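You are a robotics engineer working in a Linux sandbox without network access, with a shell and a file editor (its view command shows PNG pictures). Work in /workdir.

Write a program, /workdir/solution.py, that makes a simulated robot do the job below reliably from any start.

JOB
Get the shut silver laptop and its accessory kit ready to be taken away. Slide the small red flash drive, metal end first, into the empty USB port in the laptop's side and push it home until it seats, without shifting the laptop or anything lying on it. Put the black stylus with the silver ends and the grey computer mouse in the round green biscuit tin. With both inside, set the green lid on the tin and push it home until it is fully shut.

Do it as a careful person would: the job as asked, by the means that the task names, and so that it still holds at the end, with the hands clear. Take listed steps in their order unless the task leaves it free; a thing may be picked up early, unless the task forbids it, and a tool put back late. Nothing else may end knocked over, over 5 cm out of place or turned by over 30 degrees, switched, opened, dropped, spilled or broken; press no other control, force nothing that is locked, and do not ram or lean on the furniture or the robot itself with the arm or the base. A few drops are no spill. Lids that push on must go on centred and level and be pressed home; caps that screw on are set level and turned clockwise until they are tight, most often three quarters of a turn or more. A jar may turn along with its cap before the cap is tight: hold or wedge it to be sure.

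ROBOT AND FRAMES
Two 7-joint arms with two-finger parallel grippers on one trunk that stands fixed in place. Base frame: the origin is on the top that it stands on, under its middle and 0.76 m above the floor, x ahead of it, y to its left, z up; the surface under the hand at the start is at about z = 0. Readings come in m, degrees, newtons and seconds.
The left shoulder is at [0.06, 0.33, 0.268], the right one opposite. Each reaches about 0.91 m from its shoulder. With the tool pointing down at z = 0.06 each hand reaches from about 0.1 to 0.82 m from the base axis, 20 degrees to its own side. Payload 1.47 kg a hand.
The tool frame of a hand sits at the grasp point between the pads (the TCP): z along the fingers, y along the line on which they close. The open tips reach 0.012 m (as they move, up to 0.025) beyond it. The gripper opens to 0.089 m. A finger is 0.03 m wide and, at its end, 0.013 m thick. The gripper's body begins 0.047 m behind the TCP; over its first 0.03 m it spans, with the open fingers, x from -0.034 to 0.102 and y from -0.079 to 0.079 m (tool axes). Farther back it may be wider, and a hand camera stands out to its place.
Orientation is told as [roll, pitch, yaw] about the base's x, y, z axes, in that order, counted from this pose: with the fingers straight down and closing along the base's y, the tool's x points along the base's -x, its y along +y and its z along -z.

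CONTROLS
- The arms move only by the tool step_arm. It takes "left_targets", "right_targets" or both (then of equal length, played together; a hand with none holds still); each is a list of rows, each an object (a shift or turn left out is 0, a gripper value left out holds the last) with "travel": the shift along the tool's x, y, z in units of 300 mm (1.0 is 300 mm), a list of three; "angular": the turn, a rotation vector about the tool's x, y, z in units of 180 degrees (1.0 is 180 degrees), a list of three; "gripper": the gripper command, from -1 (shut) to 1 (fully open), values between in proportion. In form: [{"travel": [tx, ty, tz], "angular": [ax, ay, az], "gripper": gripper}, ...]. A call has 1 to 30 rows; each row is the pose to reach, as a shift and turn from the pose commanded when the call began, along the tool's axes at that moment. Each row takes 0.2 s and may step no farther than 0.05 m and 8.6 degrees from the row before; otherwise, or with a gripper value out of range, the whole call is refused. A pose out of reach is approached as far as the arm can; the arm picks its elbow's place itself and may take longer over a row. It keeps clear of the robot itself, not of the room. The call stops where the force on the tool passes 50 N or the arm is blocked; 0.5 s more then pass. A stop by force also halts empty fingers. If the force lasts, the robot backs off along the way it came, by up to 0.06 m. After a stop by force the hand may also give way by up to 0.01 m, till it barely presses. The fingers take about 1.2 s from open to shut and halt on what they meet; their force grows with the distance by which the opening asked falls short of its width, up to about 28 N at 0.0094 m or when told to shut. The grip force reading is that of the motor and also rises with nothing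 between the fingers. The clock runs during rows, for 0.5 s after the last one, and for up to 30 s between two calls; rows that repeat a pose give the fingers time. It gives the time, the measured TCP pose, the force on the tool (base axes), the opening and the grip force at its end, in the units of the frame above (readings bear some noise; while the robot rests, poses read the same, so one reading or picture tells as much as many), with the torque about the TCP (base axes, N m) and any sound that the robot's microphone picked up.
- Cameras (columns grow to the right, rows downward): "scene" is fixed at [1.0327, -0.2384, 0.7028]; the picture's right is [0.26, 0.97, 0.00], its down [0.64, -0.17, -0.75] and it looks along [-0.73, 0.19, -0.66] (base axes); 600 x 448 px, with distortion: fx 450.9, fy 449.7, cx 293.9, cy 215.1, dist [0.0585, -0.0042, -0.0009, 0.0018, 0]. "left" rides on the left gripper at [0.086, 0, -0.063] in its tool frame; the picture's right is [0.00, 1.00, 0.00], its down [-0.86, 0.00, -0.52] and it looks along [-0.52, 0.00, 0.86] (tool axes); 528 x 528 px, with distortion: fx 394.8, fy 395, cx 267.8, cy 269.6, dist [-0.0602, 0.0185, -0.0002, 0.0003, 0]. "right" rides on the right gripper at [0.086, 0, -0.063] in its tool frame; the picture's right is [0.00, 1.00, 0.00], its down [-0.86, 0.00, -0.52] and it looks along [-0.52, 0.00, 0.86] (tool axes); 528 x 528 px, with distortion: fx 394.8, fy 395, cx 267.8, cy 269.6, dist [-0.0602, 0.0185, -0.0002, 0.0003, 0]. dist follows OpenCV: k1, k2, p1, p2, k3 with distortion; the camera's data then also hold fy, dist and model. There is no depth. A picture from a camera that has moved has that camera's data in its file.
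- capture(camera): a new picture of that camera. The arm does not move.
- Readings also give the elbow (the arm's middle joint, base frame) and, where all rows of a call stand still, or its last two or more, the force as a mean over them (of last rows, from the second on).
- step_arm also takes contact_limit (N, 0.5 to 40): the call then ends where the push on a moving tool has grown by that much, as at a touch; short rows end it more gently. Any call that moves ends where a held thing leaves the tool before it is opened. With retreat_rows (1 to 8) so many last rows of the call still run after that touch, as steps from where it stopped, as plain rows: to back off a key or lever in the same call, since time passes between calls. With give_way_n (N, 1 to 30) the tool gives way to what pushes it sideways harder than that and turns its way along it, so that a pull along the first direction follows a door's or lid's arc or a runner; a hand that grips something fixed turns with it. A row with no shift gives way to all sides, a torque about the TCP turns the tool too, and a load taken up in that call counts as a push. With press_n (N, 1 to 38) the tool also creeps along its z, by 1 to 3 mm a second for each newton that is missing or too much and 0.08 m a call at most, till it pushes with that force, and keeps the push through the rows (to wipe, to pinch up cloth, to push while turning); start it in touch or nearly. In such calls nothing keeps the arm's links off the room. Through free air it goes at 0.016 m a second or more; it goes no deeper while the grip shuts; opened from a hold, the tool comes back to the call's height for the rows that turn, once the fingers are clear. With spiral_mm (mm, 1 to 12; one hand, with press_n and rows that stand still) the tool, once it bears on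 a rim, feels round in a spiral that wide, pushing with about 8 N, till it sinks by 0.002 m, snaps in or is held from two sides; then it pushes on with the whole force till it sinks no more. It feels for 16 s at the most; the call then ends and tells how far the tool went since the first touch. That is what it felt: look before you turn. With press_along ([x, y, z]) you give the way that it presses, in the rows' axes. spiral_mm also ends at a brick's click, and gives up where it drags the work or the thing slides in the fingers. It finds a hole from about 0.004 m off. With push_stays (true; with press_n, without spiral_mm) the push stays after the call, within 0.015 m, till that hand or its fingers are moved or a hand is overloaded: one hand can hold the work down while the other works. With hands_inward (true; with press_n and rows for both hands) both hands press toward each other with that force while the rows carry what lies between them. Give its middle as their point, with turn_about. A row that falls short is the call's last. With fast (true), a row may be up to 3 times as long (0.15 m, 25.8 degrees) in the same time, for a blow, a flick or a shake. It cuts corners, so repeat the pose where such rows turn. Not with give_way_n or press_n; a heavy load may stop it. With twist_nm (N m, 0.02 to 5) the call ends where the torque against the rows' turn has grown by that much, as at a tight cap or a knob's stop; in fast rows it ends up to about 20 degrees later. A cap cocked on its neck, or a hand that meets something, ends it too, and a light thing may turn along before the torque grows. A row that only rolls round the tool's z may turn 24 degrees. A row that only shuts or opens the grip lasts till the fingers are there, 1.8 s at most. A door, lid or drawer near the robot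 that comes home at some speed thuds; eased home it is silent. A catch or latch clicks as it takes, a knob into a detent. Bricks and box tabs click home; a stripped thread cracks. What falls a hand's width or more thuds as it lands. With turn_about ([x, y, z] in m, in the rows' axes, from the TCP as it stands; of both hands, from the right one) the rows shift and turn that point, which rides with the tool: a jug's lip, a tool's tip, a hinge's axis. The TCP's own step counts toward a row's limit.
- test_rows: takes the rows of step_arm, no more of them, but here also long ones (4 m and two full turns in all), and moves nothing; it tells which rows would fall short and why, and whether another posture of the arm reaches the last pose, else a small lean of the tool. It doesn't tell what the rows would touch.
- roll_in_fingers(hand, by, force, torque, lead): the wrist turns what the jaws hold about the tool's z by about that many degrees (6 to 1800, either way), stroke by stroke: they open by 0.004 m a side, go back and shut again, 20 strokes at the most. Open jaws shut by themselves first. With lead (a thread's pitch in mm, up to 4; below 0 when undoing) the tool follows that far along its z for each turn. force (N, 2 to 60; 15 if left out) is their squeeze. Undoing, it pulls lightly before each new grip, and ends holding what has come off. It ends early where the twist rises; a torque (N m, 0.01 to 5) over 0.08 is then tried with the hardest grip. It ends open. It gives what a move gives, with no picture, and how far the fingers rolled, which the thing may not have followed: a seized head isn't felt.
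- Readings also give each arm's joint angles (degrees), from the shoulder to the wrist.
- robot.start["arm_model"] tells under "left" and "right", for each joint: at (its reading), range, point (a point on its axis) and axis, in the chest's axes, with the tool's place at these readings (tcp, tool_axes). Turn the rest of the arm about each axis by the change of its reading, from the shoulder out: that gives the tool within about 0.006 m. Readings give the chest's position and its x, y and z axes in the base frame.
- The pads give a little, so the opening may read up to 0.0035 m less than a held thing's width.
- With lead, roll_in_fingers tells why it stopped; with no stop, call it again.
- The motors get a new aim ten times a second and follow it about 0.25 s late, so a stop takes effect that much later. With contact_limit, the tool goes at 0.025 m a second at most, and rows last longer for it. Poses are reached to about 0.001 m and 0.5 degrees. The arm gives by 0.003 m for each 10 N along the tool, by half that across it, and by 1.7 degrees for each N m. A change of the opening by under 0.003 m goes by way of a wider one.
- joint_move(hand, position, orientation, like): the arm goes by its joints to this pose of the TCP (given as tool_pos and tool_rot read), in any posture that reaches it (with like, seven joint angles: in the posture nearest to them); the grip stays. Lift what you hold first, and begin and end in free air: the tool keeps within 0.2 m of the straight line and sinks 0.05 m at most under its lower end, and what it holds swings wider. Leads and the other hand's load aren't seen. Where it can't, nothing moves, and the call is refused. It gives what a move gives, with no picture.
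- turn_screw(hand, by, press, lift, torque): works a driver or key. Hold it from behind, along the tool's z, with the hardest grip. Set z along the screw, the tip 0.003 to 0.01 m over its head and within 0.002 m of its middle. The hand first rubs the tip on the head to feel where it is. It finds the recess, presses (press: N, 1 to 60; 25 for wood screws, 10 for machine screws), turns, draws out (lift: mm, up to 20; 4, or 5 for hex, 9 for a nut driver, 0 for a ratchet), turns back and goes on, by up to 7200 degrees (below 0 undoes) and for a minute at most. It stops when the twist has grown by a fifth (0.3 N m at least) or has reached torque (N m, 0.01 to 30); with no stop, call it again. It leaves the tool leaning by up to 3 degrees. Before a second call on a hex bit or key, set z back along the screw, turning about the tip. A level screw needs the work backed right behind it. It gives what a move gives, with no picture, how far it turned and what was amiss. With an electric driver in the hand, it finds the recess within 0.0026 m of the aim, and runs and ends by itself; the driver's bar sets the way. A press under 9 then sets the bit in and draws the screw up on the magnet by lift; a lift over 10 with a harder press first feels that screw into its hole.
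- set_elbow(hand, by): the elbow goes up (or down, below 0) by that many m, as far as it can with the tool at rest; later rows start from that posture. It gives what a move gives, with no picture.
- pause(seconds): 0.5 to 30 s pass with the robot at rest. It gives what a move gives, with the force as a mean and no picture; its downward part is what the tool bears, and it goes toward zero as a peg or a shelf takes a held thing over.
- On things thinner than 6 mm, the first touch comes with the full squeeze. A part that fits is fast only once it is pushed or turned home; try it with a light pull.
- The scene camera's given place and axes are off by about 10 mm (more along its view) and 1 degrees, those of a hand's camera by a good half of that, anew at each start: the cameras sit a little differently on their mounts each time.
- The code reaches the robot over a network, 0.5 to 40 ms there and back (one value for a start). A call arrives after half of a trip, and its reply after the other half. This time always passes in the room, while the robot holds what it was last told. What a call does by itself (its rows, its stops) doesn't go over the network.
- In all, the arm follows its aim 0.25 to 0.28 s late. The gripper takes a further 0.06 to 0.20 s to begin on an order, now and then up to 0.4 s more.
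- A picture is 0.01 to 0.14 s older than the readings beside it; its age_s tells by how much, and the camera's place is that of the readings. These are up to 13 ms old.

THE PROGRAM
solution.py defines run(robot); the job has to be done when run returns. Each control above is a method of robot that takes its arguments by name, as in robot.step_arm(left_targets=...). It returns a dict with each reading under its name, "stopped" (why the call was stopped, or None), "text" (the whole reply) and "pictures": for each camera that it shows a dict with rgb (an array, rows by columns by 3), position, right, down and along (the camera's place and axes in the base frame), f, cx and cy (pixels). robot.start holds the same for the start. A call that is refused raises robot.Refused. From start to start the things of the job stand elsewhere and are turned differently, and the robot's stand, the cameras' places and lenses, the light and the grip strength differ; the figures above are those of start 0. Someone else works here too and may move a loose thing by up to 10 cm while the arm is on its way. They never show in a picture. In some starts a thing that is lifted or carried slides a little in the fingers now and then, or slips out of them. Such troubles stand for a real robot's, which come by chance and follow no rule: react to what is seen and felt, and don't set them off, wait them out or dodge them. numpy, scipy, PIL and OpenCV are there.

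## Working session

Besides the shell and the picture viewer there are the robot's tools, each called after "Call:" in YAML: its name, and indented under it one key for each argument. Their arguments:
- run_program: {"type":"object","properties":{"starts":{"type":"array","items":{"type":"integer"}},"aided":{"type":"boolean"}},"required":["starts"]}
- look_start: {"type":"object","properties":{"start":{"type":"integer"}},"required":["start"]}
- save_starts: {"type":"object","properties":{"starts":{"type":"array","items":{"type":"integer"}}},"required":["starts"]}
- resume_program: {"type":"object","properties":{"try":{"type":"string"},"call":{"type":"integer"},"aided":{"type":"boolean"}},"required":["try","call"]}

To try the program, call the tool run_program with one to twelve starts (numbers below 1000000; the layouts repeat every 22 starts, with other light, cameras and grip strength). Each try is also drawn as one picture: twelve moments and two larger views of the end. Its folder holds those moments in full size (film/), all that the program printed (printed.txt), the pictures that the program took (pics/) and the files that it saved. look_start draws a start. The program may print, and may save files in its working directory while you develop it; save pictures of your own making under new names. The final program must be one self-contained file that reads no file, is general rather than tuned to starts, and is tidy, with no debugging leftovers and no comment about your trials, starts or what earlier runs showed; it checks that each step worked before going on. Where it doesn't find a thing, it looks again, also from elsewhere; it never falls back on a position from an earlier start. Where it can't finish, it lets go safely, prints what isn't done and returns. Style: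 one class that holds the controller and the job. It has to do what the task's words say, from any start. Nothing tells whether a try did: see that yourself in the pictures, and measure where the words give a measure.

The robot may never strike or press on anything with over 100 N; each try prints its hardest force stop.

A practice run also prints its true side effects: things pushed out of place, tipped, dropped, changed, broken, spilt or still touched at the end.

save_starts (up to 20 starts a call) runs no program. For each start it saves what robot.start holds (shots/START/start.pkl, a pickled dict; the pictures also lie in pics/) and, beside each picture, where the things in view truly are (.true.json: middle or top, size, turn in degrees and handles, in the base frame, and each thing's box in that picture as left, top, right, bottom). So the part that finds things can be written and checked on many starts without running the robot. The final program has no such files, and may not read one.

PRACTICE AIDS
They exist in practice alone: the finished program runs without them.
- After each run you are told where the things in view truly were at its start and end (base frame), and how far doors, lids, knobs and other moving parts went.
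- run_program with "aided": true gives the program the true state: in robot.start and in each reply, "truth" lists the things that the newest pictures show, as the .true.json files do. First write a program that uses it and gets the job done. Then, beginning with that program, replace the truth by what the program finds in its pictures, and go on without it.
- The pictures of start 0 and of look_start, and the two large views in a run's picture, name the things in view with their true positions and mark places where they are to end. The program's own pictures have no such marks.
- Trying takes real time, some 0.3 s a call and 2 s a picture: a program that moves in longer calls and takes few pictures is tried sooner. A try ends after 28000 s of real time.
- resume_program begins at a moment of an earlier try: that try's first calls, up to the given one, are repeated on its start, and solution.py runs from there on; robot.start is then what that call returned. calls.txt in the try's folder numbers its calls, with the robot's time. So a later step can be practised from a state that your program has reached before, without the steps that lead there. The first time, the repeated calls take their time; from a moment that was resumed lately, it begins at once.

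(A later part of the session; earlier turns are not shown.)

Call:
run_program:
  starts: [0,22]
  aided: true

```text
start 0: the program ran to its end; ended at 92 s after 88 calls; force stops 0; side effects: none; picture: runs/005_start0/film.png
truly, at the start (base frame, m): stylus middle [0.601, -0.249, 0.005], turned -160.0 degrees; tin top [0.293, -0.083, 0.004], turned -11.0 degrees; computer mouse middle [0.079, -0.16, 0.019], turned 124.0 degrees; biscuit tin middle [0.293, -0.083, 0.043], turned -11.0 degrees; kitchen scale tare button middle [0.503, 0.035, 0.06], slid to -0.0 (shut 0.0, open 0.002); kitchen scale middle [0.589, 0.09, 0.053], turned -90.0 degrees; laptop lid middle [0.548, 0.05, 0.014], turned to -0.0 degrees (shut 0.0, open 105.0); notebook middle [0.59, 0.09, 0.037], turned 0.0 degrees; laptop middle [0.55, 0.05, 0.007], turned -85.0 degrees; notebook middle [0.59, 0.09, 0.025], turned 0.0 degrees; lid middle [0.28, 0.21, 0.017], turned -90.0 degrees; flash drive middle [0.486, -0.22, 0.004], turned -90.0 degrees; memory card middle [0.342, -0.415, 0.001], turned -20.0 degrees; memory card middle [0.625, -0.102, 0.009], turned 5.0 degrees; mug middle [0.48, -0.51, 0.053], turned 115.0 degrees; stylus stand middle [0.575, -0.41, 0.025], turned -90.0 degrees
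truly, at the end (base frame, m): stylus middle [0.601, -0.249, 0.005], turned -160.0 degrees; tin top [0.293, -0.083, 0.004], turned -11.0 degrees; biscuit tin middle [0.293, -0.083, 0.043], turned -11.0 degrees; memory card middle [0.625, -0.102, 0.009], turned 5.0 degrees; flash drive middle [0.486, -0.22, 0.004], turned -90.0 degrees; laptop middle [0.55, 0.05, 0.007], turned -85.0 degrees; kitchen scale tare button middle [0.503, 0.035, 0.06], slid to -0.0 (shut 0.0, open 0.002); laptop lid middle [0.548, 0.05, 0.014], turned to -0.0 degrees (shut 0.0, open 105.0); kitchen scale middle [0.589, 0.09, 0.053], turned -90.0 degrees; notebook middle [0.59, 0.09, 0.037], turned 0.0 degrees; notebook middle [0.59, 0.09, 0.025], turned 0.0 degrees; stylus stand middle [0.575, -0.41, 0.025], turned -90.0 degrees; pen middle [0.719, -0.428, 0.075], turned -132.0 degrees; marker pen middle [0.697, -0.433, 0.072], turned 37.0 degrees; pencil middle [0.669, -0.444, 0.089], turned -9.0 degrees; lid middle [0.28, 0.21, 0.017], turned -90.0 degrees
truly, parts that move: kitchen scale tare button slides from 0 (shut) to 2 (open) mm: -0 at the start, -0 to -0 on the way, -0 at the end; laptop lid turns from 0 (shut) to 105 (open) degrees: -0 at the start, -0 to -0 on the way, -0 at the end
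 0.039] [0.3, 0.2, 95.0] F [0.0, -0.8, -0.1] T [-0.01, -0.01, -0.01] w 0.0359 0.2 [24.4, 41.6, -9.2, 90.0, 8.0, 49.4, 97.2] None None
right 79.7 [0.6497, -0.1496, 0.04] [0.2, 0.1, 95.0] F [0.3, 0.2, 0.0] T [-0.02, -0.02, -0.01] w 0.0621 0.0 [24.4, 41.6, -9.2, 89.7, 8.0, 49.5, 97.3] None None
right 82.9 [0.6503, -0.1503, 0.021] [0.2, 0.1, 95.0] F [-0.8, -0.2, 0.3] T [-0.01, -0.03, 0.02] w 0.0621 0.0 [24.2, 43.7, -9.0, 89.7, 8.3, 47.5, 96.9] stopped in row 13 (right hand): the force on the tool changed by as much as was asked; the commanded pose now lies on the row's line, as far along as the tool got None
right 84.0 [0.6493, -0.1499, 0.021] [0.2, 0.1, 95.0] F [-0.9, -0.2, -0.3] T [-0.01, -0.01, 0.03] w 0.0621 0.0 [24.3, 43.5, -9.0, 90.0, 8.3, 47.4, 97.0] None None
right 84.9 [0.6511, -0.1498, 0.0406] [-0.2, 0.0, 95.0] F [-0.4, 0.4, -0.4] T [-0.02, 0.04, -0.01] w 0.0621 0.1 [24.4, 41.5, -9.3, 90.0, 8.1, 48.9, 97.2] None None
right 86.2 [0.6507, -0.1507, 0.0394] [-0.2, 0.0, 95.0] F [1.3, -0.1, 0.5] T [0.01, -0.01, -0.03] w 0.0887 0.1 [24.4, 41.5, -9.3, 90.2, 8.1, 48.8, 97.1] None None
right 89.9 [0.6501, -0.1497, 0.0123] [-0.1, 0.0, 95.0] F [0.0, -0.2, 0.8] T [0.03, 0.03, -0.02] w 0.0887 0.2 [24.2, 44.4, -8.9, 90.2, 8.6, 46.0, 96.8] stopped in row 16 (right hand): the force on the tool changed by as much as was asked; the commanded pose now lies on the row's line, as far along as the tool got None
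right 91.0 [0.6502, -0.1497, 0.0123] [-0.2, 0.0, 95.0] F [-0.3, 0.1, 0.9] T [0.01, 0.02, 0.02] w 0.0887 0.0 [24.3, 44.3, -8.9, 90.3, 8.6, 45.9, 96.9] None None
time: 91.0
left_tool_pos: [0.2794, 0.3305, 0.2995]
left_tool_rot: [0.0, 0.0, 0.0]
left_ft_force: [0.5, 0.2, -0.5]
left_mean force: [0.1, 0.14, -0.3]
left_torque: [-0.01, 0.0, 0.01]
left_grip_width: 0.0888
left_grip_force: 0.0
left_joint angles: [28.5, -56.5, -17.3, 145.3, -14.3, 90.0, -161.2]
left_elbow: [-0.1254, 0.4453, 0.4709]
right_tool_pos: [0.6502, -0.1497, 0.0123]
right_tool_rot: [-0.2, 0.0, 95.0]
right_ft_force: [-0.3, 0.1, 0.9]
right_mean force: [-0.01, -0.16, 0.29]
right_torque: [0.01, 0.02, 0.02]
right_grip_width: 0.0887
right_grip_force: 0.0
right_joint angles: [24.3, 44.3, -8.9, 90.3, 8.6, 45.9, 96.9]
right_elbow: [0.2849, -0.2398, 0.4406]
chest position: [0.0, -0.0, 0.268]
chest axes: [[1.0, 0.0, 0.0], [0.0, 1.0, 0.0], [0.0, 0.0, 1.0]]
right 92.2 [0.6498, -0.1505, 0.1004] [0.0, 0.1, 95.0] F [0.8, -0.1, -0.5] T [0.04, -0.03, 0.03] w 0.0887 0.1 [25.0, 36.1, -10.3, 88.4, 7.2, 56.1, 97.7] None None

start 22: the program ran to its end; ended at 94 s after 88 calls; force stops 0; side effects: none; picture: runs/005_start22/film.png
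truly, at the start (base frame, m): stylus middle [0.601, -0.249, 0.005], turned -160.0 degrees; tin top [0.293, -0.083, 0.004], turned -11.0 degrees; computer mouse middle [0.079, -0.16, 0.019], turned 124.0 degrees; biscuit tin middle [0.293, -0.083, 0.043], turned -11.0 degrees; kitchen scale tare button middle [0.503, 0.035, 0.06], slid to -0.0 (shut 0.0, open 0.002); kitchen scale middle [0.589, 0.09, 0.053], turned -90.0 degrees; lid middle [0.28, 0.21, 0.017], turned -90.0 degrees; notebook middle [0.59, 0.09, 0.037], turned 0.0 degrees; laptop lid middle [0.548, 0.05, 0.014], turned to -0.0 degrees (shut 0.0, open 105.0); notebook middle [0.59, 0.09, 0.025], turned 0.0 degrees; laptop middle [0.55, 0.05, 0.007], turned -85.0 degrees; flash drive middle [0.486, -0.22, 0.004], turned -90.0 degrees; memory card middle [0.342, -0.415, 0.001], turned -20.0 degrees
truly, at the end (base frame, m): stylus middle [0.601, -0.249, 0.005], turned -160.0 degrees; tin top [0.293, -0.083, 0.004], turned -11.0 degrees; computer mouse middle [0.079, -0.16, 0.019], turned 124.0 degrees; biscuit tin middle [0.293, -0.083, 0.043], turned -11.0 degrees; memory card middle [0.625, -0.102, 0.009], turned 5.0 degrees; flash drive middle [0.486, -0.22, 0.004], turned -90.0 degrees; laptop middle [0.55, 0.05, 0.007], turned -85.0 degrees; kitchen scale tare button middle [0.503, 0.035, 0.06], slid to -0.0 (shut 0.0, open 0.002); laptop lid middle [0.548, 0.05, 0.014], turned to -0.0 degrees (shut 0.0, open 105.0); kitchen scale middle [0.589, 0.09, 0.053], turned -90.0 degrees; notebook middle [0.59, 0.09, 0.037], turned 0.0 degrees; notebook middle [0.59, 0.09, 0.025], turned 0.0 degrees; stylus stand middle [0.575, -0.41, 0.025], turned -90.0 degrees; pen middle [0.719, -0.428, 0.075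], turned -132.0 degrees; marker pen middle [0.697, -0.433, 0.072], turned 37.0 degrees; pencil middle [0.669, -0.444, 0.089], turned -9.0 degrees
truly, parts that move: kitchen scale tare button slides from 0 (shut) to 2 (open) mm: -0 at the start, -0 to -0 on the way, -0 at the end; laptop lid turns from 0 (shut) to 105 (open) degrees: -0 at the start, -0 to -0 on the way, -0 at the end
 0.0384] [0.3, 0.3, 95.0] F [0.7, 0.1, 0.4] T [0.03, -0.02, -0.02] w 0.0359 0.0 [24.4, 41.6, -9.2, 90.0, 7.7, 49.3, 97.4] None None
right 81.8 [0.65, -0.15, 0.0397] [0.2, 0.3, 95.0] F [0.0, -0.3, -0.3] T [0.01, -0.01, -0.06] w 0.0621 0.1 [24.4, 41.7, -9.2, 89.6, 7.7, 49.6, 97.4] None None
right 84.8 [0.6503, -0.1492, 0.0207] [0.2, 0.3, 95.0] F [-1.2, -0.2, 0.9] T [0.04, -0.02, 0.0] w 0.0621 0.0 [24.3, 43.7, -9.0, 89.6, 8.1, 47.6, 97.3] stopped in row 13 (right hand): the force on the tool changed by as much as was asked; the commanded pose now lies on the row's line, as far along as the tool got None
right 85.9 [0.6504, -0.1492, 0.0207] [0.2, 0.3, 95.0] F [-0.4, 0.1, 0.4] T [0.01, 0.0, 0.02] w 0.0621 0.0 [24.3, 43.8, -9.0, 89.6, 8.1, 47.6, 97.3] None None
right 86.6 [0.6489, -0.1513, 0.0378] [-0.1, -0.3, 95.0] F [-1.0, 0.2, -0.6] T [0.06, -0.06, 0.03] w 0.0621 0.1 [24.1, 41.3, -9.0, 90.7, 8.2, 48.4, 96.8] None None
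right 87.8 [0.6499, -0.1509, 0.0394] [-0.2, -0.3, 95.0] F [-0.5, -0.6, 0.7] T [-0.01, 0.03, -0.03] w 0.0886 0.1 [24.1, 41.3, -9.0, 90.5, 8.2, 48.6, 96.8] None None
right 91.4 [0.6492, -0.1503, 0.0125] [-0.1, -0.3, 95.0] F [0.0, -1.0, 0.3] T [-0.02, 0.01, -0.02] w 0.0886 0.1 [23.9, 44.1, -8.6, 90.6, 8.7, 45.8, 96.6] stopped in row 16 (right hand): the force on the tool changed by as much as was asked; the commanded pose now lies on the row's line, as far along as the tool got None
right 92.5 [0.6493, -0.1503, 0.0125] [-0.2, -0.3, 95.0] F [-0.7, 0.1, 0.4] T [0.01, 0.0, 0.02] w 0.0886 0.1 [23.9, 44.1, -8.6, 90.6, 8.7, 45.7, 96.6] None None
time: 92.5
left_tool_pos: [0.2792, 0.3288, 0.2989]
left_tool_rot: [0.0, 0.0, 0.0]
left_ft_force: [0.3, -0.5, 0.7]
left_mean force: [0.14, 0.01, 0.07]
left_torque: [-0.01, 0.01, 0.02]
left_grip_width: 0.0887
left_grip_force: 0.0
left_joint angles: [35.2, -58.4, -20.7, 145.2, -17.5, 91.3, -156.4]
left_elbow: [-0.1127, 0.4751, 0.4647]
right_tool_pos: [0.6493, -0.1503, 0.0125]
right_tool_rot: [-0.2, -0.3, 95.0]
right_ft_force: [-0.7, 0.1, 0.4]
right_mean force: [0.18, -0.05, 0.37]
right_torque: [0.01, 0.0, 0.02]
right_grip_width: 0.0886
right_grip_force: 0.1
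right_joint angles: [23.9, 44.1, -8.6, 90.6, 8.7, 45.7, 96.6]
right_elbow: [0.2853, -0.2373, 0.4437]
chest position: [-0.0002, -0.0, 0.268]
chest axes: [[1.0, 0.0, 0.0], [0.0, 1.0, 0.0], [0.0, 0.0, 1.0]]
right 93.8 [0.6496, -0.1501, 0.0995] [0.2, 0.3, 95.0] F [0.9, 0.6, 0.4] T [-0.01, 0.03, -0.01] w 0.0886 0.0 [25.1, 36.4, -10.2, 88.1, 7.0, 56.5, 97.9] None None
```

```bash
cd /workdir; ls runs; cat runs/005*/printed.txt | cut -c1-200
```

```text
003_start0
004_start0
005_start0
005_start22
left 2.3 [0.2792, 0.3307, 0.2993] [-0.1, -0.1, 0.0] F [-0.4, 0.3, -0.3] T [0.0, -0.03, 0.02] w 0.0888 0.0 [28.4, -56.6, -17.3, 145.4, -14.3, 89.9, -161.3] None None
right 7.7 [0.4801, -0.2503, 0.2504] [-0.1, -0.2, 90.0] F [-0.7, 0.9, -0.1] T [-0.02, 0.01, 0.0] w 0.0888 0.1 [12.4, -8.9, -1.6, 123.0, -0.1, 65.8, 100.8] None None
right 8.4 [0.4801, -0.25, 0.2505] [0.0, 0.3, 90.1] F [0.2, 0.4, -0.4] T [-0.01, -0.02, -0.04] w 0.0888 0.1 [12.5, -8.8, -1.4, 122.7, -0.6, 66.0, 101.2] None None
right 11.3 [0.4797, -0.2496, 0.2491] [0.0, -0.3, 134.9] F [1.1, -0.5, 0.1] T [-0.04, -0.02, -0.01] w 0.0888 0.0 [15.0, -8.7, -4.0, 122.8, -0.4, 66.0, 56.3] None None
right 14.4 [0.4804, -0.2497, 0.2502] [0.0, 0.2, 179.9] F [0.4, -0.4, -1.2] T [0.01, 0.02, -0.02] w 0.0888 0.0 [17.5, -8.9, -6.4, 122.9, -1.1, 65.8, 11.8] None None
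right 17.4 [0.4791, -0.2504, 0.2496] [0.0, 0.1, -134.8] F [-0.6, 0.8, 0.8] T [0.0, 0.02, -0.01] w 0.0888 0.0 [20.2, -9.1, -8.9, 123.2, -1.5, 65.8, -33.2] None None
right 20.3 [0.4801, -0.2498, 0.25] [0.1, -0.1, -89.9] F [0.1, 0.5, -0.6] T [0.01, 0.0, 0.01] w 0.0888 0.0 [22.9, -9.0, -11.4, 122.9, -2.1, 65.9, -77.6] None None
right 23.3 [0.4804, -0.2499, 0.2504] [0.0, 0.0, -44.9] F [-0.9, 0.8, -0.1] T [0.04, -0.02, -0.02] w 0.0888 0.1 [25.6, -8.9, -14.0, 122.6, -2.3, 66.2, -122.4] None None
right 25.8 [0.4793, -0.2507, 0.1303] [-0.1, 0.1, -45.1] F [1.0, 1.0, -0.6] T [0.04, -0.01, -0.02] w 0.0888 0.1 [24.9, -0.1, -14.2, 134.4, 0.0, 45.8, -124.2] None None
right 28.7 [0.4797, -0.2494, 0.1297] [-0.1, 0.0, -89.8] F [0.2, 0.0, 0.5] T [-0.02, 0.01, 0.01] w 0.0888 0.2 [24.3, 0.1, -13.5, 134.3, 0.0, 45.7, -79.4] None None
right 31.7 [0.4803, -0.2498, 0.1295] [-0.1, -0.1, -135.2] F [0.2, 0.6, 0.3] T [0.0, -0.01, 0.0] w 0.0888 0.2 [23.7, 0.2, -12.9, 134.2, 0.2, 45.7, -34.2] None None
right 34.6 [0.4804, -0.2505, 0.1306] [-0.1, -0.1, 180.0] F [0.3, 0.5, 0.9] T [-0.02, 0.01, 0.0] w 0.0888 0.1 [23.0, 0.0, -12.4, 134.3, 0.2, 45.8, 10.5] None None
right 37.6 [0.4804, -0.2502, 0.1302] [-0.1, -0.1, 134.6] F [-0.2, -0.4, 0.5] T [0.01, 0.02, 0.01] w 0.0888 0.0 [22.4, 0.0, -11.8, 134.3, 0.2, 45.6, 55.9] None None
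right 40.5 [0.4795, -0.2497, 0.1299] [-0.1, 0.4, 89.9] F [0.0, -0.5, 0.8] T [-0.01, 0.03, -0.01] w 0.0888 0.2 [22.0, -0.1, -11.0, 134.5, -0.6, 45.5, 101.5] None None
right 42.8 [0.4805, -0.2514, 0.15] [-0.1, 19.8, 89.9] F [0.7, -0.2, -0.5] T [0.0, -0.01, 0.01] w 0.0888 0.0 [26.1, 2.6, -7.0, 127.8, -21.8, 58.2, 122.1] None None
right 45.4 [0.4797, -0.2493, 0.1509] [-0.2, -15.0, 90.0] F [1.0, -0.1, 0.5] T [-0.01, -0.01, 0.01] w 0.0888 0.1 [19.4, -2.9, -14.6, 134.8, 19.2, 48.2, 81.9] None None
right 47.9 [0.48, -0.2498, 0.149] [-19.8, -0.1, 90.2] F [0.1, 0.0, -1.1] T [0.0, -0.06, -0.01] w 0.0888 0.1 [20.5, -11.8, -9.8, 150.7, -14.6, 22.1, 113.1] None None
right 50.9 [0.4795, -0.2497, 0.1504] [20.0, 0.2, 90.2] F [-0.6, 0.4, -0.5] T [0.0, 0.03, -0.02] w 0.0888 0.1 [21.6, 12.8, -13.2, 112.8, 5.7, 74.7, 95.6] None None
right 53.5 [0.6401, -0.1595, 0.1211] [0.2, -0.2, 95.1] F [0.5, 0.6, -0.2] T [0.0, 0.04, 0.04] w 0.0888 0.2 [24.2, 32.4, -9.9, 90.8, 6.5, 57.6, 97.3] None None
right 55.8 [0.65, -0.1503, 0.0491] [-0.1, 0.0, 95.1] F [-0.3, -1.0, -0.4] T [0.02, 0.0, 0.0] w 0.0888 0.0 [24.2, 40.5, -9.0, 90.1, 7.6, 49.9, 97.3] None None
right 57.8 [0.651, -0.1198, 0.0503] [0.0, -0.1, 94.8] F [-0.7, -0.3, 0.2] T [-0.02, -0.02, -0.02] w 0.0888 0.0 [26.3, 42.4, -8.7, 86.5, 7.6, 51.6, 100.3] None None
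right 59.8 [0.6499, -0.1505, 0.0409] [0.1, 0.1, 95.0] F [0.1, -0.2, 0.3] T [0.02, 0.05, 0.03] w 0.0888 0.0 [24.2, 41.4, -9.0, 90.0, 7.8, 49.3, 97.2] None None
right 61.0 [0.6498, -0.1496, 0.0393] [0.1, 0.1, 95.0] F [-0.3, 0.5, 0.0] T [-0.01, -0.01, -0.04] w 0.0143 1.7 [24.2, 41.7, -9.0, 89.8, 7.9, 49.2, 97.3] None None
right 61.7 [0.6498, -0.1496, 0.0393] [0.1, 0.1, 95.0] F [0.2, 0.4, 0.3] T [-0.01, -0.03, 0.01] w 0.0003 22.8 [24.2, 41.7, -9.0, 89.8, 7.8, 49.2, 97.3] None None
right 65.3 [0.6505, -0.1506, 0.0246] [0.2, 0.0, 95.1] F [-0.3, -0.3, 0.2] T [0.0, -0.01, 0.02] w 0.0003 22.4 [24.0, 43.3, -8.8, 89.8, 8.1, 47.8, 97.0] stopped in row 10 (right hand): the force on the 
right 66.4 [0.6505, -0.1506, 0.0246] [0.1, 0.0, 95.1] F [0.1, 0.4, 0.6] T [0.02, -0.02, -0.03] w 0.0003 23.0 [24.0, 43.3, -8.8, 89.8, 8.1, 47.7, 97.0] None None
right 67.3 [0.65, -0.1498, 0.0398] [-0.4, 0.2, 95.0] F [0.3, 0.5, 0.2] T [-0.01, 0.01, 0.02] w 0.0003 22.8 [24.5, 41.3, -9.2, 90.5, 7.7, 48.5, 97.4] None None
right 68.5 [0.6499, -0.1499, 0.0398] [-0.3, 0.2, 95.0] F [-0.1, 0.2, -0.4] T [0.04, 0.01, -0.02] w 0.018 0.0 [24.5, 41.3, -9.2, 90.4, 7.7, 48.6, 97.4] None None
right 70.9 [0.6506, -0.1498, 0.0254] [-0.3, 0.2, 95.1] F [-0.1, 0.0, 0.0] T [0.01, 0.02, 0.01] w 0.018 0.1 [24.3, 43.0, -9.0, 90.3, 8.0, 47.2, 97.2] stopped in row 10 (right hand): the force on the to
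right 72.0 [0.6507, -0.1498, 0.0254] [-0.3, 0.2, 95.0] F [0.2, 0.7, 0.2] T [0.01, 0.01, 0.01] w 0.018 0.1 [24.3, 42.9, -9.0, 90.3, 8.0, 47.1, 97.2] None None
right 72.9 [0.6499, -0.1504, 0.04] [0.0, -0.3, 95.1] F [-0.4, 0.0, 0.2] T [0.0, 0.03, -0.04] w 0.018 0.2 [24.0, 41.5, -8.9, 90.1, 8.3, 49.0, 96.8] None None
right 74.0 [0.6495, -0.1504, 0.0397] [0.0, -0.4, 95.0] F [0.4, -0.7, 0.6] T [0.0, -0.01, 0.05] w 0.0359 0.2 [24.0, 41.4, -8.9, 90.2, 8.3, 48.9, 96.8] None None
right 76.6 [0.6498, -0.1504, 0.0246] [0.0, -0.3, 95.0] F [-0.1, -0.4, 1.2] T [-0.02, -0.03, 0.0] w 0.0359 0.1 [23.9, 43.0, -8.7, 90.2, 8.5, 47.4, 96.7] stopped in row 10 (right hand): the force on the
right 77.7 [0.6497, -0.1504, 0.0246] [0.0, -0.3, 95.0] F [0.2, -0.2, 0.7] T [-0.02, -0.02, -0.01] w 0.0359 0.1 [23.9, 43.0, -8.7, 90.3, 8.6, 47.4, 96.6] None None
right 78.4 [0.6486, -0.1501, 0.039] [0.3, 0.2, 95.0] F [0.0, -0.8, -0.1] T [-0.01, -0.01, -0.01] w 0.0359 0.2 [24.4, 41.6, -9.2, 90.0, 8.0, 49.4, 97.2] None None
right 79.7 [0.6497, -0.1496, 0.04] [0.2, 0.1, 95.0] F [0.3, 0.2, 0.0] T [-0.02, -0.02, -0.01] w 0.0621 0.0 [24.4, 41.6, -9.2, 89.7, 8.0, 49.5, 97.3] None None
right 82.9 [0.6503, -0.1503, 0.021] [0.2, 0.1, 95.0] F [-0.8, -0.2, 0.3] T [-0.01, -0.03, 0.02] w 0.0621 0.0 [24.2, 43.7, -9.0, 89.7, 8.3, 47.5, 96.9] stopped in row 13 (right hand): the force on the 
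right 84.0 [0.6493, -0.1499, 0.021] [0.2, 0.1, 95.0] F [-0.9, -0.2, -0.3] T [-0.01, -0.01, 0.03] w 0.0621 0.0 [24.3, 43.5, -9.0, 90.0, 8.3, 47.4, 97.0] None None
right 84.9 [0.6511, -0.1498, 0.0406] [-0.2, 0.0, 95.0] F [-0.4, 0.4, -0.4] T [-0.02, 0.04, -0.01] w 0.0621 0.1 [24.4, 41.5, -9.3, 90.0, 8.1, 48.9, 97.2] None None
right 86.2 [0.6507, -0.1507, 0.0394] [-0.2, 0.0, 95.0] F [1.3, -0.1, 0.5] T [0.01, -0.01, -0.03] w 0.0887 0.1 [24.4, 41.5, -9.3, 90.2, 8.1, 48.8, 97.1] None None
right 89.9 [0.6501, -0.1497, 0.0123] [-0.1, 0.0, 95.0] F [0.0, -0.2, 0.8] T [0.03, 0.03, -0.02] w 0.0887 0.2 [24.2, 44.4, -8.9, 90.2, 8.6, 46.0, 96.8] stopped in row 16 (right hand): the force on the 
right 91.0 [0.6502, -0.1497, 0.0123] [-0.2, 0.0, 95.0] F [-0.3, 0.1, 0.9] T [0.01, 0.02, 0.02] w 0.0887 0.0 [24.3, 44.3, -8.9, 90.3, 8.6, 45.9, 96.9] None None
time: 91.0
left_tool_pos: [0.2794, 0.3305, 0.2995]
left_tool_rot: [0.0, 0.0, 0.0]
left_ft_force: [0.5, 0.2, -0.5]
left_mean force: [0.1, 0.14, -0.3]
left_torque: [-0.01, 0.0, 0.01]
left_grip_width: 0.0888
left_grip_force: 0.0
left_joint angles: [28.5, -56.5, -17.3, 145.3, -14.3, 90.0, -161.2]
left_elbow: [-0.1254, 0.4453, 0.4709]
right_tool_pos: [0.6502, -0.1497, 0.0123]
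right_tool_rot: [-0.2, 0.0, 95.0]
right_ft_force: [-0.3, 0.1, 0.9]
right_mean force: [-0.01, -0.16, 0.29]
right_torque: [0.01, 0.02, 0.02]
right_grip_width: 0.0887
right_grip_force: 0.0
right_joint angles: [24.3, 44.3, -8.9, 90.3, 8.6, 45.9, 96.9]
right_elbow: [0.2849, -0.2398, 0.4406]
chest position: [0.0, -0.0, 0.268]
chest axes: [[1.0, 0.0, 0.0], [0.0, 1.0, 0.0], [0.0, 0.0, 1.0]]
right 92.2 [0.6498, -0.1505, 0.1004] [0.0, 0.1, 95.0] F [0.8, -0.1, -0.5] T [0.04, -0.03, 0.03] w 0.0887 0.1 [25.0, 36.1, -10.3, 88.4, 7.2, 56.1, 97.7] None None
left 2.2 [0.2789, 0.3293, 0.2986] [-0.1, 0.0, 0.0] F [0.5, -0.2, -0.3] T [0.01, 0.0, 0.0] w 0.0887 0.0 [35.2, -58.5, -20.8, 145.3, -17.5, 91.3, -156.5] None None
right 7.5 [0.4802, -0.2499, 0.2501] [0.2, 0.1, 90.0] F [-0.3, 0.2, -0.3] T [0.05, -0.02, -0.04] w 0.0886 0.0 [13.9, -8.6, -3.0, 122.5, -0.5, 66.2, 101.2] None None
right 8.2 [0.4798, -0.2499, 0.2499] [-0.3, -0.1, 90.0] F [0.1, 0.3, -0.1] T [0.01, -0.03, 0.02] w 0.0886 0.1 [13.9, -9.0, -3.0, 123.1, -0.5, 65.6, 101.2] None None
right 11.3 [0.4798, -0.2507, 0.25] [0.1, -0.2, 135.0] F [0.3, 0.0, -0.4] T [0.01, -0.05, 0.01] w 0.0886 0.1 [16.4, -8.8, -5.5, 122.7, -0.8, 66.2, 56.3] None None
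right 14.3 [0.4796, -0.2506, 0.2496] [-0.1, 0.2, -179.6] F [0.9, 0.6, -0.2] T [0.0, 0.0, 0.03] w 0.0886 0.1 [19.0, -9.1, -7.8, 123.2, -1.3, 65.6, 11.4] None None
right 17.2 [0.4807, -0.2498, 0.2506] [0.0, -0.1, -134.8] F [-0.6, 0.1, 0.5] T [0.0, -0.02, 0.0] w 0.0886 0.2 [21.6, -8.7, -10.2, 122.5, -1.7, 66.2, -33.0] None None
right 20.2 [0.4797, -0.2498, 0.2503] [0.0, -0.1, -90.1] F [0.8, -0.2, -0.8] T [0.02, 0.02, 0.0] w 0.0886 0.0 [24.2, -9.0, -12.6, 122.8, -2.2, 66.1, -77.2] None None
right 23.2 [0.4797, -0.25, 0.25] [0.0, 0.0, -44.8] F [0.4, 1.1, -0.3] T [-0.03, 0.03, 0.01] w 0.0886 0.1 [26.9, -9.1, -15.2, 122.9, -2.6, 66.0, -122.3] None None
right 25.5 [0.4801, -0.2507, 0.1296] [-0.1, 0.0, -44.9] F [-0.3, 0.7, -0.4] T [-0.01, 0.03, 0.02] w 0.0886 0.0 [26.2, 0.2, -15.5, 134.3, 0.0, 45.7, -124.4] None None
right 28.5 [0.4809, -0.2498, 0.1301] [-0.1, -0.1, -90.2] F [-0.5, -0.1, 0.7] T [0.02, 0.02, 0.01] w 0.0886 0.0 [25.6, 0.2, -14.8, 134.1, 0.0, 45.8, -78.9] None None
right 31.4 [0.4797, -0.2505, 0.13] [0.2, 0.2, -135.3] F [0.5, 0.6, -0.1] T [-0.01, 0.03, -0.02] w 0.0886 0.1 [24.9, -0.2, -14.2, 134.7, -0.1, 45.2, -33.9] None None
right 34.2 [0.4802, -0.2493, 0.1302] [0.2, 0.1, 179.9] F [0.6, 0.0, 0.2] T [0.01, 0.03, 0.0] w 0.0886 0.1 [24.3, -0.1, -13.3, 134.4, -0.3, 45.6, 11.3] None None
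right 37.2 [0.4805, -0.2497, 0.13] [-0.1, -0.3, 134.7] F [0.5, 0.6, -0.4] T [-0.02, -0.03, 0.0] w 0.0886 0.0 [23.5, 0.1, -12.9, 134.2, 0.5, 45.8, 55.6] None None
right 40.1 [0.4799, -0.2508, 0.1297] [0.3, 0.1, 89.7] F [-0.5, -0.4, 0.2] T [0.03, 0.01, -0.01] w 0.0886 0.1 [23.0, 0.2, -12.3, 134.1, 0.0, 46.0, 100.9] None None
right 42.3 [0.4805, -0.2506, 0.1505] [0.0, 19.8, 89.9] F [-0.7, -0.4, 0.1] T [0.05, 0.03, 0.01] w 0.0886 0.1 [27.4, 2.6, -8.1, 127.6, -21.6, 58.4, 122.1] None None
right 45.1 [0.4799, -0.2493, 0.1495] [0.0, -14.9, 90.1] F [0.0, -1.0, -0.3] T [0.06, -0.01, -0.01] w 0.0886 0.1 [20.7, -2.6, -15.9, 134.6, 19.1, 48.2, 81.9] None None
right 47.6 [0.4794, -0.2495, 0.1496] [-20.2, 0.2, 90.2] F [-0.2, -0.5, 0.0] T [-0.02, -0.02, 0.01] w 0.0886 0.0 [20.3, -12.0, -9.4, 151.0, -15.8, 21.8, 114.2] None None
right 50.5 [0.4791, -0.2499, 0.15] [20.0, -0.2, 89.9] F [0.8, -0.3, 0.0] T [-0.02, 0.01, -0.03] w 0.0886 0.0 [21.4, 12.8, -13.2, 112.9, 6.1, 74.6, 95.5] None None
right 53.1 [0.6415, -0.1589, 0.121] [0.4, -0.1, 95.1] F [-0.7, 0.7, 0.1] T [0.01, -0.02, -0.02] w 0.0886 0.0 [24.1, 32.8, -9.8, 90.1, 6.4, 58.0, 97.4] None None
right 55.1 [0.6512, -0.1502, 0.0526] [-0.4, 0.2, 95.1] F [0.4, -0.1, 0.7] T [0.0, 0.03, 0.0] w 0.0886 0.1 [24.3, 40.2, -9.1, 90.0, 7.2, 50.0, 97.6] None None
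right 57.7 [0.6496, -0.1213, 0.0498] [-0.2, -0.2, 94.5] F [0.9, -0.1, 0.3] T [0.01, 0.01, -0.05] w 0.0886 0.0 [26.2, 41.9, -8.6, 87.5, 7.6, 50.8, 100.4] None None
right 59.7 [0.6498, -0.1503, 0.0405] [0.2, 0.3, 95.0] F [0.0, -0.2, 1.0] T [0.05, -0.01, -0.01] w 0.0886 0.0 [24.3, 41.6, -9.0, 89.8, 7.5, 49.5, 97.6] None None
right 61.6 [0.6501, -0.1493, 0.0397] [-0.1, -0.3, 95.0] F [0.3, 0.7, -0.9] T [-0.01, -0.01, -0.06] w 0.0003 21.8 [23.9, 41.4, -8.7, 90.2, 8.0, 48.8, 97.1] None None
right 62.4 [0.6501, -0.1494, 0.0397] [-0.1, -0.3, 95.0] F [0.0, 0.0, 0.4] T [-0.01, 0.0, 0.01] w 0.0003 21.4 [23.9, 41.5, -8.7, 90.2, 8.0, 48.8, 97.1] None None
right 65.8 [0.6507, -0.1502, 0.0245] [-0.1, -0.2, 95.0] F [-0.7, 0.3, 1.0] T [-0.03, -0.01, 0.01] w 0.0003 21.7 [23.8, 43.1, -8.6, 90.2, 8.2, 47.2, 96.9] stopped in row 9 (right hand): the force on th
right 66.9 [0.6507, -0.1502, 0.0245] [-0.1, -0.3, 95.0] F [0.9, -0.4, 0.1] T [0.02, 0.01, 0.02] w 0.0003 21.2 [23.8, 43.1, -8.5, 90.2, 8.3, 47.2, 96.8] None None
right 68.4 [0.65, -0.1495, 0.0406] [0.3, 0.3, 95.0] F [0.5, -1.1, 0.4] T [-0.02, 0.01, -0.02] w 0.0003 21.5 [24.3, 41.7, -9.1, 89.6, 7.6, 49.7, 97.5] None None
right 70.5 [0.65, -0.1495, 0.0406] [0.3, 0.3, 95.0] F [0.1, 0.1, 0.3] T [0.02, 0.03, -0.01] w 0.018 0.1 [24.3, 41.7, -9.1, 89.6, 7.6, 49.7, 97.5] None None
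right 73.0 [0.6504, -0.1494, 0.0255] [0.3, 0.3, 95.0] F [0.2, -1.5, 1.1] T [0.05, 0.01, -0.03] w 0.018 0.1 [24.2, 43.3, -8.9, 89.5, 7.9, 48.1, 97.3] stopped in row 10 (right hand): the force on the to
right 74.1 [0.6505, -0.1494, 0.0255] [0.3, 0.3, 95.0] F [-1.1, 0.0, 0.9] T [0.01, 0.01, 0.0] w 0.018 0.1 [24.2, 43.3, -8.9, 89.5, 7.9, 48.2, 97.4] None None
right 74.8 [0.6485, -0.1502, 0.039] [-0.2, -0.3, 95.0] F [0.6, 0.3, 0.5] T [-0.02, -0.03, 0.0] w 0.018 0.1 [24.1, 41.1, -8.8, 90.9, 8.1, 48.3, 96.9] None None
right 75.9 [0.6495, -0.1505, 0.04] [-0.3, -0.3, 95.0] F [0.2, -0.5, 0.5] T [-0.01, -0.05, -0.01] w 0.0359 0.1 [24.0, 41.2, -8.8, 90.6, 8.1, 48.5, 96.9] None None
right 78.4 [0.6497, -0.1505, 0.0246] [-0.2, -0.3, 95.0] F [-0.1, -0.1, -0.3] T [-0.01, 0.01, 0.01] w 0.0359 0.2 [23.9, 42.8, -8.7, 90.6, 8.4, 46.9, 96.7] stopped in row 10 (right hand): the force on t
right 79.5 [0.6497, -0.1505, 0.0246] [-0.3, -0.3, 95.0] F [-0.6, 0.1, 0.4] T [0.0, -0.01, 0.02] w 0.0359 0.6 [23.9, 42.8, -8.7, 90.7, 8.4, 46.9, 96.7] None None
right 80.3 [0.6489, -0.1503, 0.0384] [0.3, 0.3, 95.0] F [0.7, 0.1, 0.4] T [0.03, -0.02, -0.02] w 0.0359 0.0 [24.4, 41.6, -9.2, 90.0, 7.7, 49.3, 97.4] None None
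right 81.8 [0.65, -0.15, 0.0397] [0.2, 0.3, 95.0] F [0.0, -0.3, -0.3] T [0.01, -0.01, -0.06] w 0.0621 0.1 [24.4, 41.7, -9.2, 89.6, 7.7, 49.6, 97.4] None None
right 84.8 [0.6503, -0.1492, 0.0207] [0.2, 0.3, 95.0] F [-1.2, -0.2, 0.9] T [0.04, -0.02, 0.0] w 0.0621 0.0 [24.3, 43.7, -9.0, 89.6, 8.1, 47.6, 97.3] stopped in row 13 (right hand): the force on the t
right 85.9 [0.6504, -0.1492, 0.0207] [0.2, 0.3, 95.0] F [-0.4, 0.1, 0.4] T [0.01, 0.0, 0.02] w 0.0621 0.0 [24.3, 43.8, -9.0, 89.6, 8.1, 47.6, 97.3] None None
right 86.6 [0.6489, -0.1513, 0.0378] [-0.1, -0.3, 95.0] F [-1.0, 0.2, -0.6] T [0.06, -0.06, 0.03] w 0.0621 0.1 [24.1, 41.3, -9.0, 90.7, 8.2, 48.4, 96.8] None None
right 87.8 [0.6499, -0.1509, 0.0394] [-0.2, -0.3, 95.0] F [-0.5, -0.6, 0.7] T [-0.01, 0.03, -0.03] w 0.0886 0.1 [24.1, 41.3, -9.0, 90.5, 8.2, 48.6, 96.8] None None
right 91.4 [0.6492, -0.1503, 0.0125] [-0.1, -0.3, 95.0] F [0.0, -1.0, 0.3] T [-0.02, 0.01, -0.02] w 0.0886 0.1 [23.9, 44.1, -8.6, 90.6, 8.7, 45.8, 96.6] stopped in row 16 (right hand): the force on th
right 92.5 [0.6493, -0.1503, 0.0125] [-0.2, -0.3, 95.0] F [-0.7, 0.1, 0.4] T [0.01, 0.0, 0.02] w 0.0886 0.1 [23.9, 44.1, -8.6, 90.6, 8.7, 45.7, 96.6] None None
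time: 92.5
left_tool_pos: [0.2792, 0.3288, 0.2989]
left_tool_rot: [0.0, 0.0, 0.0]
left_ft_force: [0.3, -0.5, 0.7]
left_mean force: [0.14, 0.01, 0.07]
left_torque: [-0.01, 0.01, 0.02]
left_grip_width: 0.0887
left_grip_force: 0.0
left_joint angles: [35.2, -58.4, -20.7, 145.2, -17.5, 91.3, -156.4]
left_elbow: [-0.1127, 0.4751, 0.4647]
right_tool_pos: [0.6493, -0.1503, 0.0125]
right_tool_rot: [-0.2, -0.3, 95.0]
right_ft_force: [-0.7, 0.1, 0.4]
right_mean force: [0.18, -0.05, 0.37]
right_torque: [0.01, 0.0, 0.02]
right_grip_width: 0.0886
right_grip_force: 0.1
right_joint angles: [23.9, 44.1, -8.6, 90.6, 8.7, 45.7, 96.6]
right_elbow: [0.2853, -0.2373, 0.4437]
chest position: [-0.0002, -0.0, 0.268]
chest axes: [[1.0, 0.0, 0.0], [0.0, 1.0, 0.0], [0.0, 0.0, 1.0]]
right 93.8 [0.6496, -0.1501, 0.0995] [0.2, 0.3, 95.0] F [0.9, 0.6, 0.4] T [-0.01, 0.03, -0.01] w 0.0886 0.0 [25.1, 36.4, -10.2, 88.1, 7.0, 56.5, 97.9] None None
```

```bash
cd /workdir; cat > dev/cal1.py <<'EOF'
import pickle,numpy as np,cv2,sys,time
from scipy.spatial.transform import Rotation as Rot
from scipy.optimize import least_squares
np.set_printoptions(precision=4,suppress=True,linewidth=160)
def rot(r,p,y): return Rot.from_euler('xyz',[r,p,y],degrees=True).as_matrix()@np.diag([-1.,1,-1])
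run=sys.argv[1]
V=[]
for i in range(20):
    d=pickle.load(open(f'{run}/{i}.pkl','rb')); p=d['pictures']['right']; s=d['state']
    R=rot(*s['right_tool_rot']); t=np.array(s['right_tool_pos'])
    C=np.c_[p['right'],p['down'],p['along']]
    if i%3==0: print(i,R.T@(p['position']-t)*1000,Rot.from_matrix(R.T@C).as_rotvec(degrees=True))
    V.append((p,R,t,C))
K=lambda p:np.array([[p['f'],0,p['cx']],[0,p['fy'],p['cy']],[0,0,1]])
sift=cv2.SIFT_create(1500,contrastThreshold=0.01,edgeThreshold=15)
F=[]
t0=time.time()
for p,R,t,C in V:
    g=cv2.cvtColor(p['rgb'],cv2.COLOR_RGB2GRAY)
    m=np.full(g.shape,255,np.uint8); m[325:,:150]=0; m[325:,370:]=0
    k,d=sift.detectAndCompute(g,m)
    uv=np.array([q.pt for q in k])-0.25
    n=cv2.undistortPoints(uv[:,None],K(p),p['dist'])[:,0]
    ray=np.c_[n,np.ones(len(n))]
    w=ray@C.T; P=p['position']+w*(-p['position'][2]/w[:,2])[:,None]
    F.append((ray,d,P))
print('sift',time.time()-t0,[len(f[0]) for f in F])
M=[]
for i in range(len(V)):
    for j in range(i):
        ms=cv2.BFMatcher().knnMatch(F[i][1],F[j][1],k=2)
        for a,b in ms:
            if a.distance<0.7*b.distance and np.linalg.norm(F[i][2][a.queryIdx]-F[j][2][a.trainIdx])<0.03: M.append((i,j,a.queryIdx,a.trainIdx))
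M=np.array(M); print(len(M))
def solve(M,src,free_z=True):
    ra=np.array([F[i][0][a] for i,j,a,b in M]); rb=np.array([F[j][0][b] for i,j,a,b in M])
    if src=='cam':
        Cs=np.array([v[3] for v in V]); Ps=np.array([v[0]['position'] for v in V])
    else:
        c=np.array([[0,-0.8556,-0.5177],[1,0,0],[0,-0.5177,0.8556]])
        Cs=np.array([v[1]@c for v in V]); Ps=np.array([v[2]+v[1]@[0.0863,0,-0.063] for v in V])
    def res(x):
        C=Cs@Rot.from_rotvec(x[:3]).as_matrix(); P=Ps+Cs@x[3:6]
        w=np.einsum('nij,nj->ni',C[M[:,0]],ra); o=P[M[:,0]]
        X=o+w*((x[6]*free_z-o[:,2])/w[:,2])[:,None]
        q=np.einsum('nji,nj->ni',C[M[:,1]],X-P[M[:,1]])
        return ((q[:,:2]/q[:,2:]-rb[:,:2])*395).ravel()
    x=np.zeros(7)
    for fs in (5,2,0.7):
        x=least_squares(res,x,loss='cauchy',f_scale=fs,x_scale=0.01).x
    r=np.linalg.norm(res(x).reshape(-1,2),axis=1)
    print(src,len(M),'rot',np.degrees(x[:3]),'t',x[3:]*1000,'med',np.median(r).round(2),'inl',(r<1.5).mean().round(2))
for src in ('cam','tool'):
    solve(M,src); solve(M,src,False)
    for sub in (range(6),range(6,12),(0,2,4,6),(0,3,7,10),(11,12,13,14,15)):
        solve(M[np.isin(M[:,0],sub)&np.isin(M[:,1],sub)],src,False)
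EOF
python3 dev/cal1.py runs/005_start0; python3 dev/cal1.py runs/005_start22
```

```text
0 [ 86.43     0.5503 -62.9483] [-24.3951 -24.4707  87.5004]
3 [ 85.3879  -0.2754 -63.0511] [-24.3192 -24.3046  87.559 ]
6 [ 86.4784  -0.5045 -62.9   ] [-24.375  -24.3022  87.4956]
9 [ 85.3889   0.3884 -63.0499] [-24.2848 -24.4256  87.5156]
12 [ 86.2768   0.5    -63.1055] [-24.3828 -24.5162  87.4521]
15 [ 86.2813   0.5483 -62.9053] [-24.4051 -24.4639  87.4091]
18 [ 86.2573   0.4285 -62.9506] [-24.4312 -24.5218  87.4853]
sift 3.507333278656006 [1300, 1277, 1283, 1257, 1104, 1261, 1236, 1117, 1223, 1223, 1258, 1275, 1321, 1274, 1273, 1295, 1248, 547, 469, 463]
8225
cam 8225 rot [-0.4494  0.265  -0.3088] t [-2.6666  4.0684 -3.2184 -0.101 ] med 1.37 inl 0.53
cam 8225 rot [-0.4471  0.2632 -0.3065] t [-2.6593  4.1203 -3.2483  0.    ] med 1.37 inl 0.53
cam 1406 rot [-0.5141  0.9338 -1.4838] t [ -4.494    5.7409 -10.0553   0.    ] med 1.16 inl 0.6
cam 931 rot [-0.5034 -3.7557  6.3402] t [ 8.8856  4.9325 -7.2198  0.    ] med 1.52 inl 0.5
cam 302 rot [ -0.3698   6.5359 -10.7737] t [-20.1256   6.9001  -2.9542   0.    ] med 1.15 inl 0.57
cam 292 rot [-0.3807  0.4729 -0.6408] t [-3.2169  4.5774 -3.5257  0.    ] med 1.52 inl 0.5
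cam 1261 rot [-0.1825  0.3227 -0.3703] t [-3.4111  4.1195 -4.038   0.    ] med 1.21 inl 0.6
tool 8225 rot [-0.3821  0.1892 -0.2593] t [-2.2571  4.4793 -3.3115  0.3179] med 1.39 inl 0.53
tool 8225 rot [-0.3884  0.197  -0.2696] t [-2.289   4.3202 -3.2071  0.    ] med 1.39 inl 0.53
tool 1406 rot [-0.4031 -0.2511  0.4054] t [-0.8127 -3.4698 22.885   0.    ] med 1.16 inl 0.6
tool 931 rot [-0.4623  2.1996 -3.496 ] t [-7.8645  3.7466  1.2889  0.    ] med 1.58 inl 0.49
tool 302 rot [-0.3967  2.8276 -4.5872] t [-9.7504  4.4756 -2.2489  0.    ] med 1.24 inl 0.57
tool 292 rot [-0.3479 -2.5151  4.1896] t [ 5.4375  4.6801 -3.6639  0.    ] med 1.44 inl 0.52
tool 1261 rot [-0.0044  0.1987 -0.1729] t [-1.4985  5.3103 -4.0273  0.    ] med 1.17 inl 0.62
0 [ 85.4897   0.2688 -63.2516] [-24.3896 -24.3928  87.5015]
3 [ 86.2987  -1.0998 -62.9489] [-24.4087 -24.3324  87.4845]
6 [ 87.1155   0.1627 -63.3   ] [-24.4201 -24.3893  87.5311]
9 [ 85.6224  -0.4303 -63.2034] [-24.3944 -24.4844  87.5401]
12 [ 85.4978   0.7    -63.5985] [-24.4042 -24.4045  87.559 ]
15 [ 85.5554   0.3219 -63.3068] [-24.3798 -24.3845  87.5309]
18 [ 85.596    0.4157 -62.801 ] [-24.418  -24.4743  87.4967]
sift 3.7306113243103027 [1274, 1268, 1272, 1271, 1119, 1253, 1289, 1133, 1203, 1196, 1219, 1239, 1303, 1269, 1268, 1271, 1224, 587, 514, 571]
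8389
cam 8389 rot [-0.7402  0.6901 -0.1408] t [  0.9704   2.3427 -10.4577   0.0534] med 1.18 inl 0.59
cam 8389 rot [-0.7415  0.6917 -0.1421] t [  0.9631   2.3147 -10.4444   0.    ] med 1.18 inl 0.59
cam 1566 rot [-0.7834  0.3272  0.3782] t [  2.474   15.5882 -59.0257   0.    ] med 0.99 inl 0.66
cam 897 rot [-0.8214  1.7317 -1.9077] t [ -2.1917   3.5562 -22.8954   0.    ] med 1.5 inl 0.5
cam 342 rot [-0.7333 -0.3738  1.5682] t [  4.2328   2.3756 -10.1832   0.    ] med 1.01 inl 0.62
cam 292 rot [-0.8391  1.5131 -1.4396] t [ -1.4723   1.8987 -11.2578   0.    ] med 1.28 inl 0.58
cam 1357 rot [-0.6897  0.5311 -0.2242] t [  1.3703   2.602  -10.5085   0.    ] med 0.97 inl 0.67
tool 8389 rot [-0.6757  0.6873 -0.1767] t [  1.0964   2.7879 -11.1733   0.3089] med 1.25 inl 0.57
tool 8389 rot [-0.6818  0.6959 -0.1842] t [  1.0559   2.6317 -11.0854   0.    ] med 1.26 inl 0.57
tool 1566 rot [-0.7162  3.556  -4.849 ] t [ -8.1277   9.388  -35.5376   0.    ] med 1.02 inl 0.65
tool 897 rot [-0.8201  1.9805 -2.2437] t [ -3.2826   7.0942 -50.2701   0.    ] med 1.55 inl 0.48
tool 342 rot [-0.6105  5.9027 -8.5795] t [-14.6515   3.7726 -10.4184   0.    ] med 1.07 inl 0.62
tool 292 rot [-0.7763  0.8644 -0.4661] t [  0.6222   2.1296 -11.232    0.    ] med 1.31 inl 0.56
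tool 1357 rot [-0.5678  0.4187 -0.2671] t [  1.3976   2.8374 -11.6657   0.    ] med 1.02 inl 0.67
```

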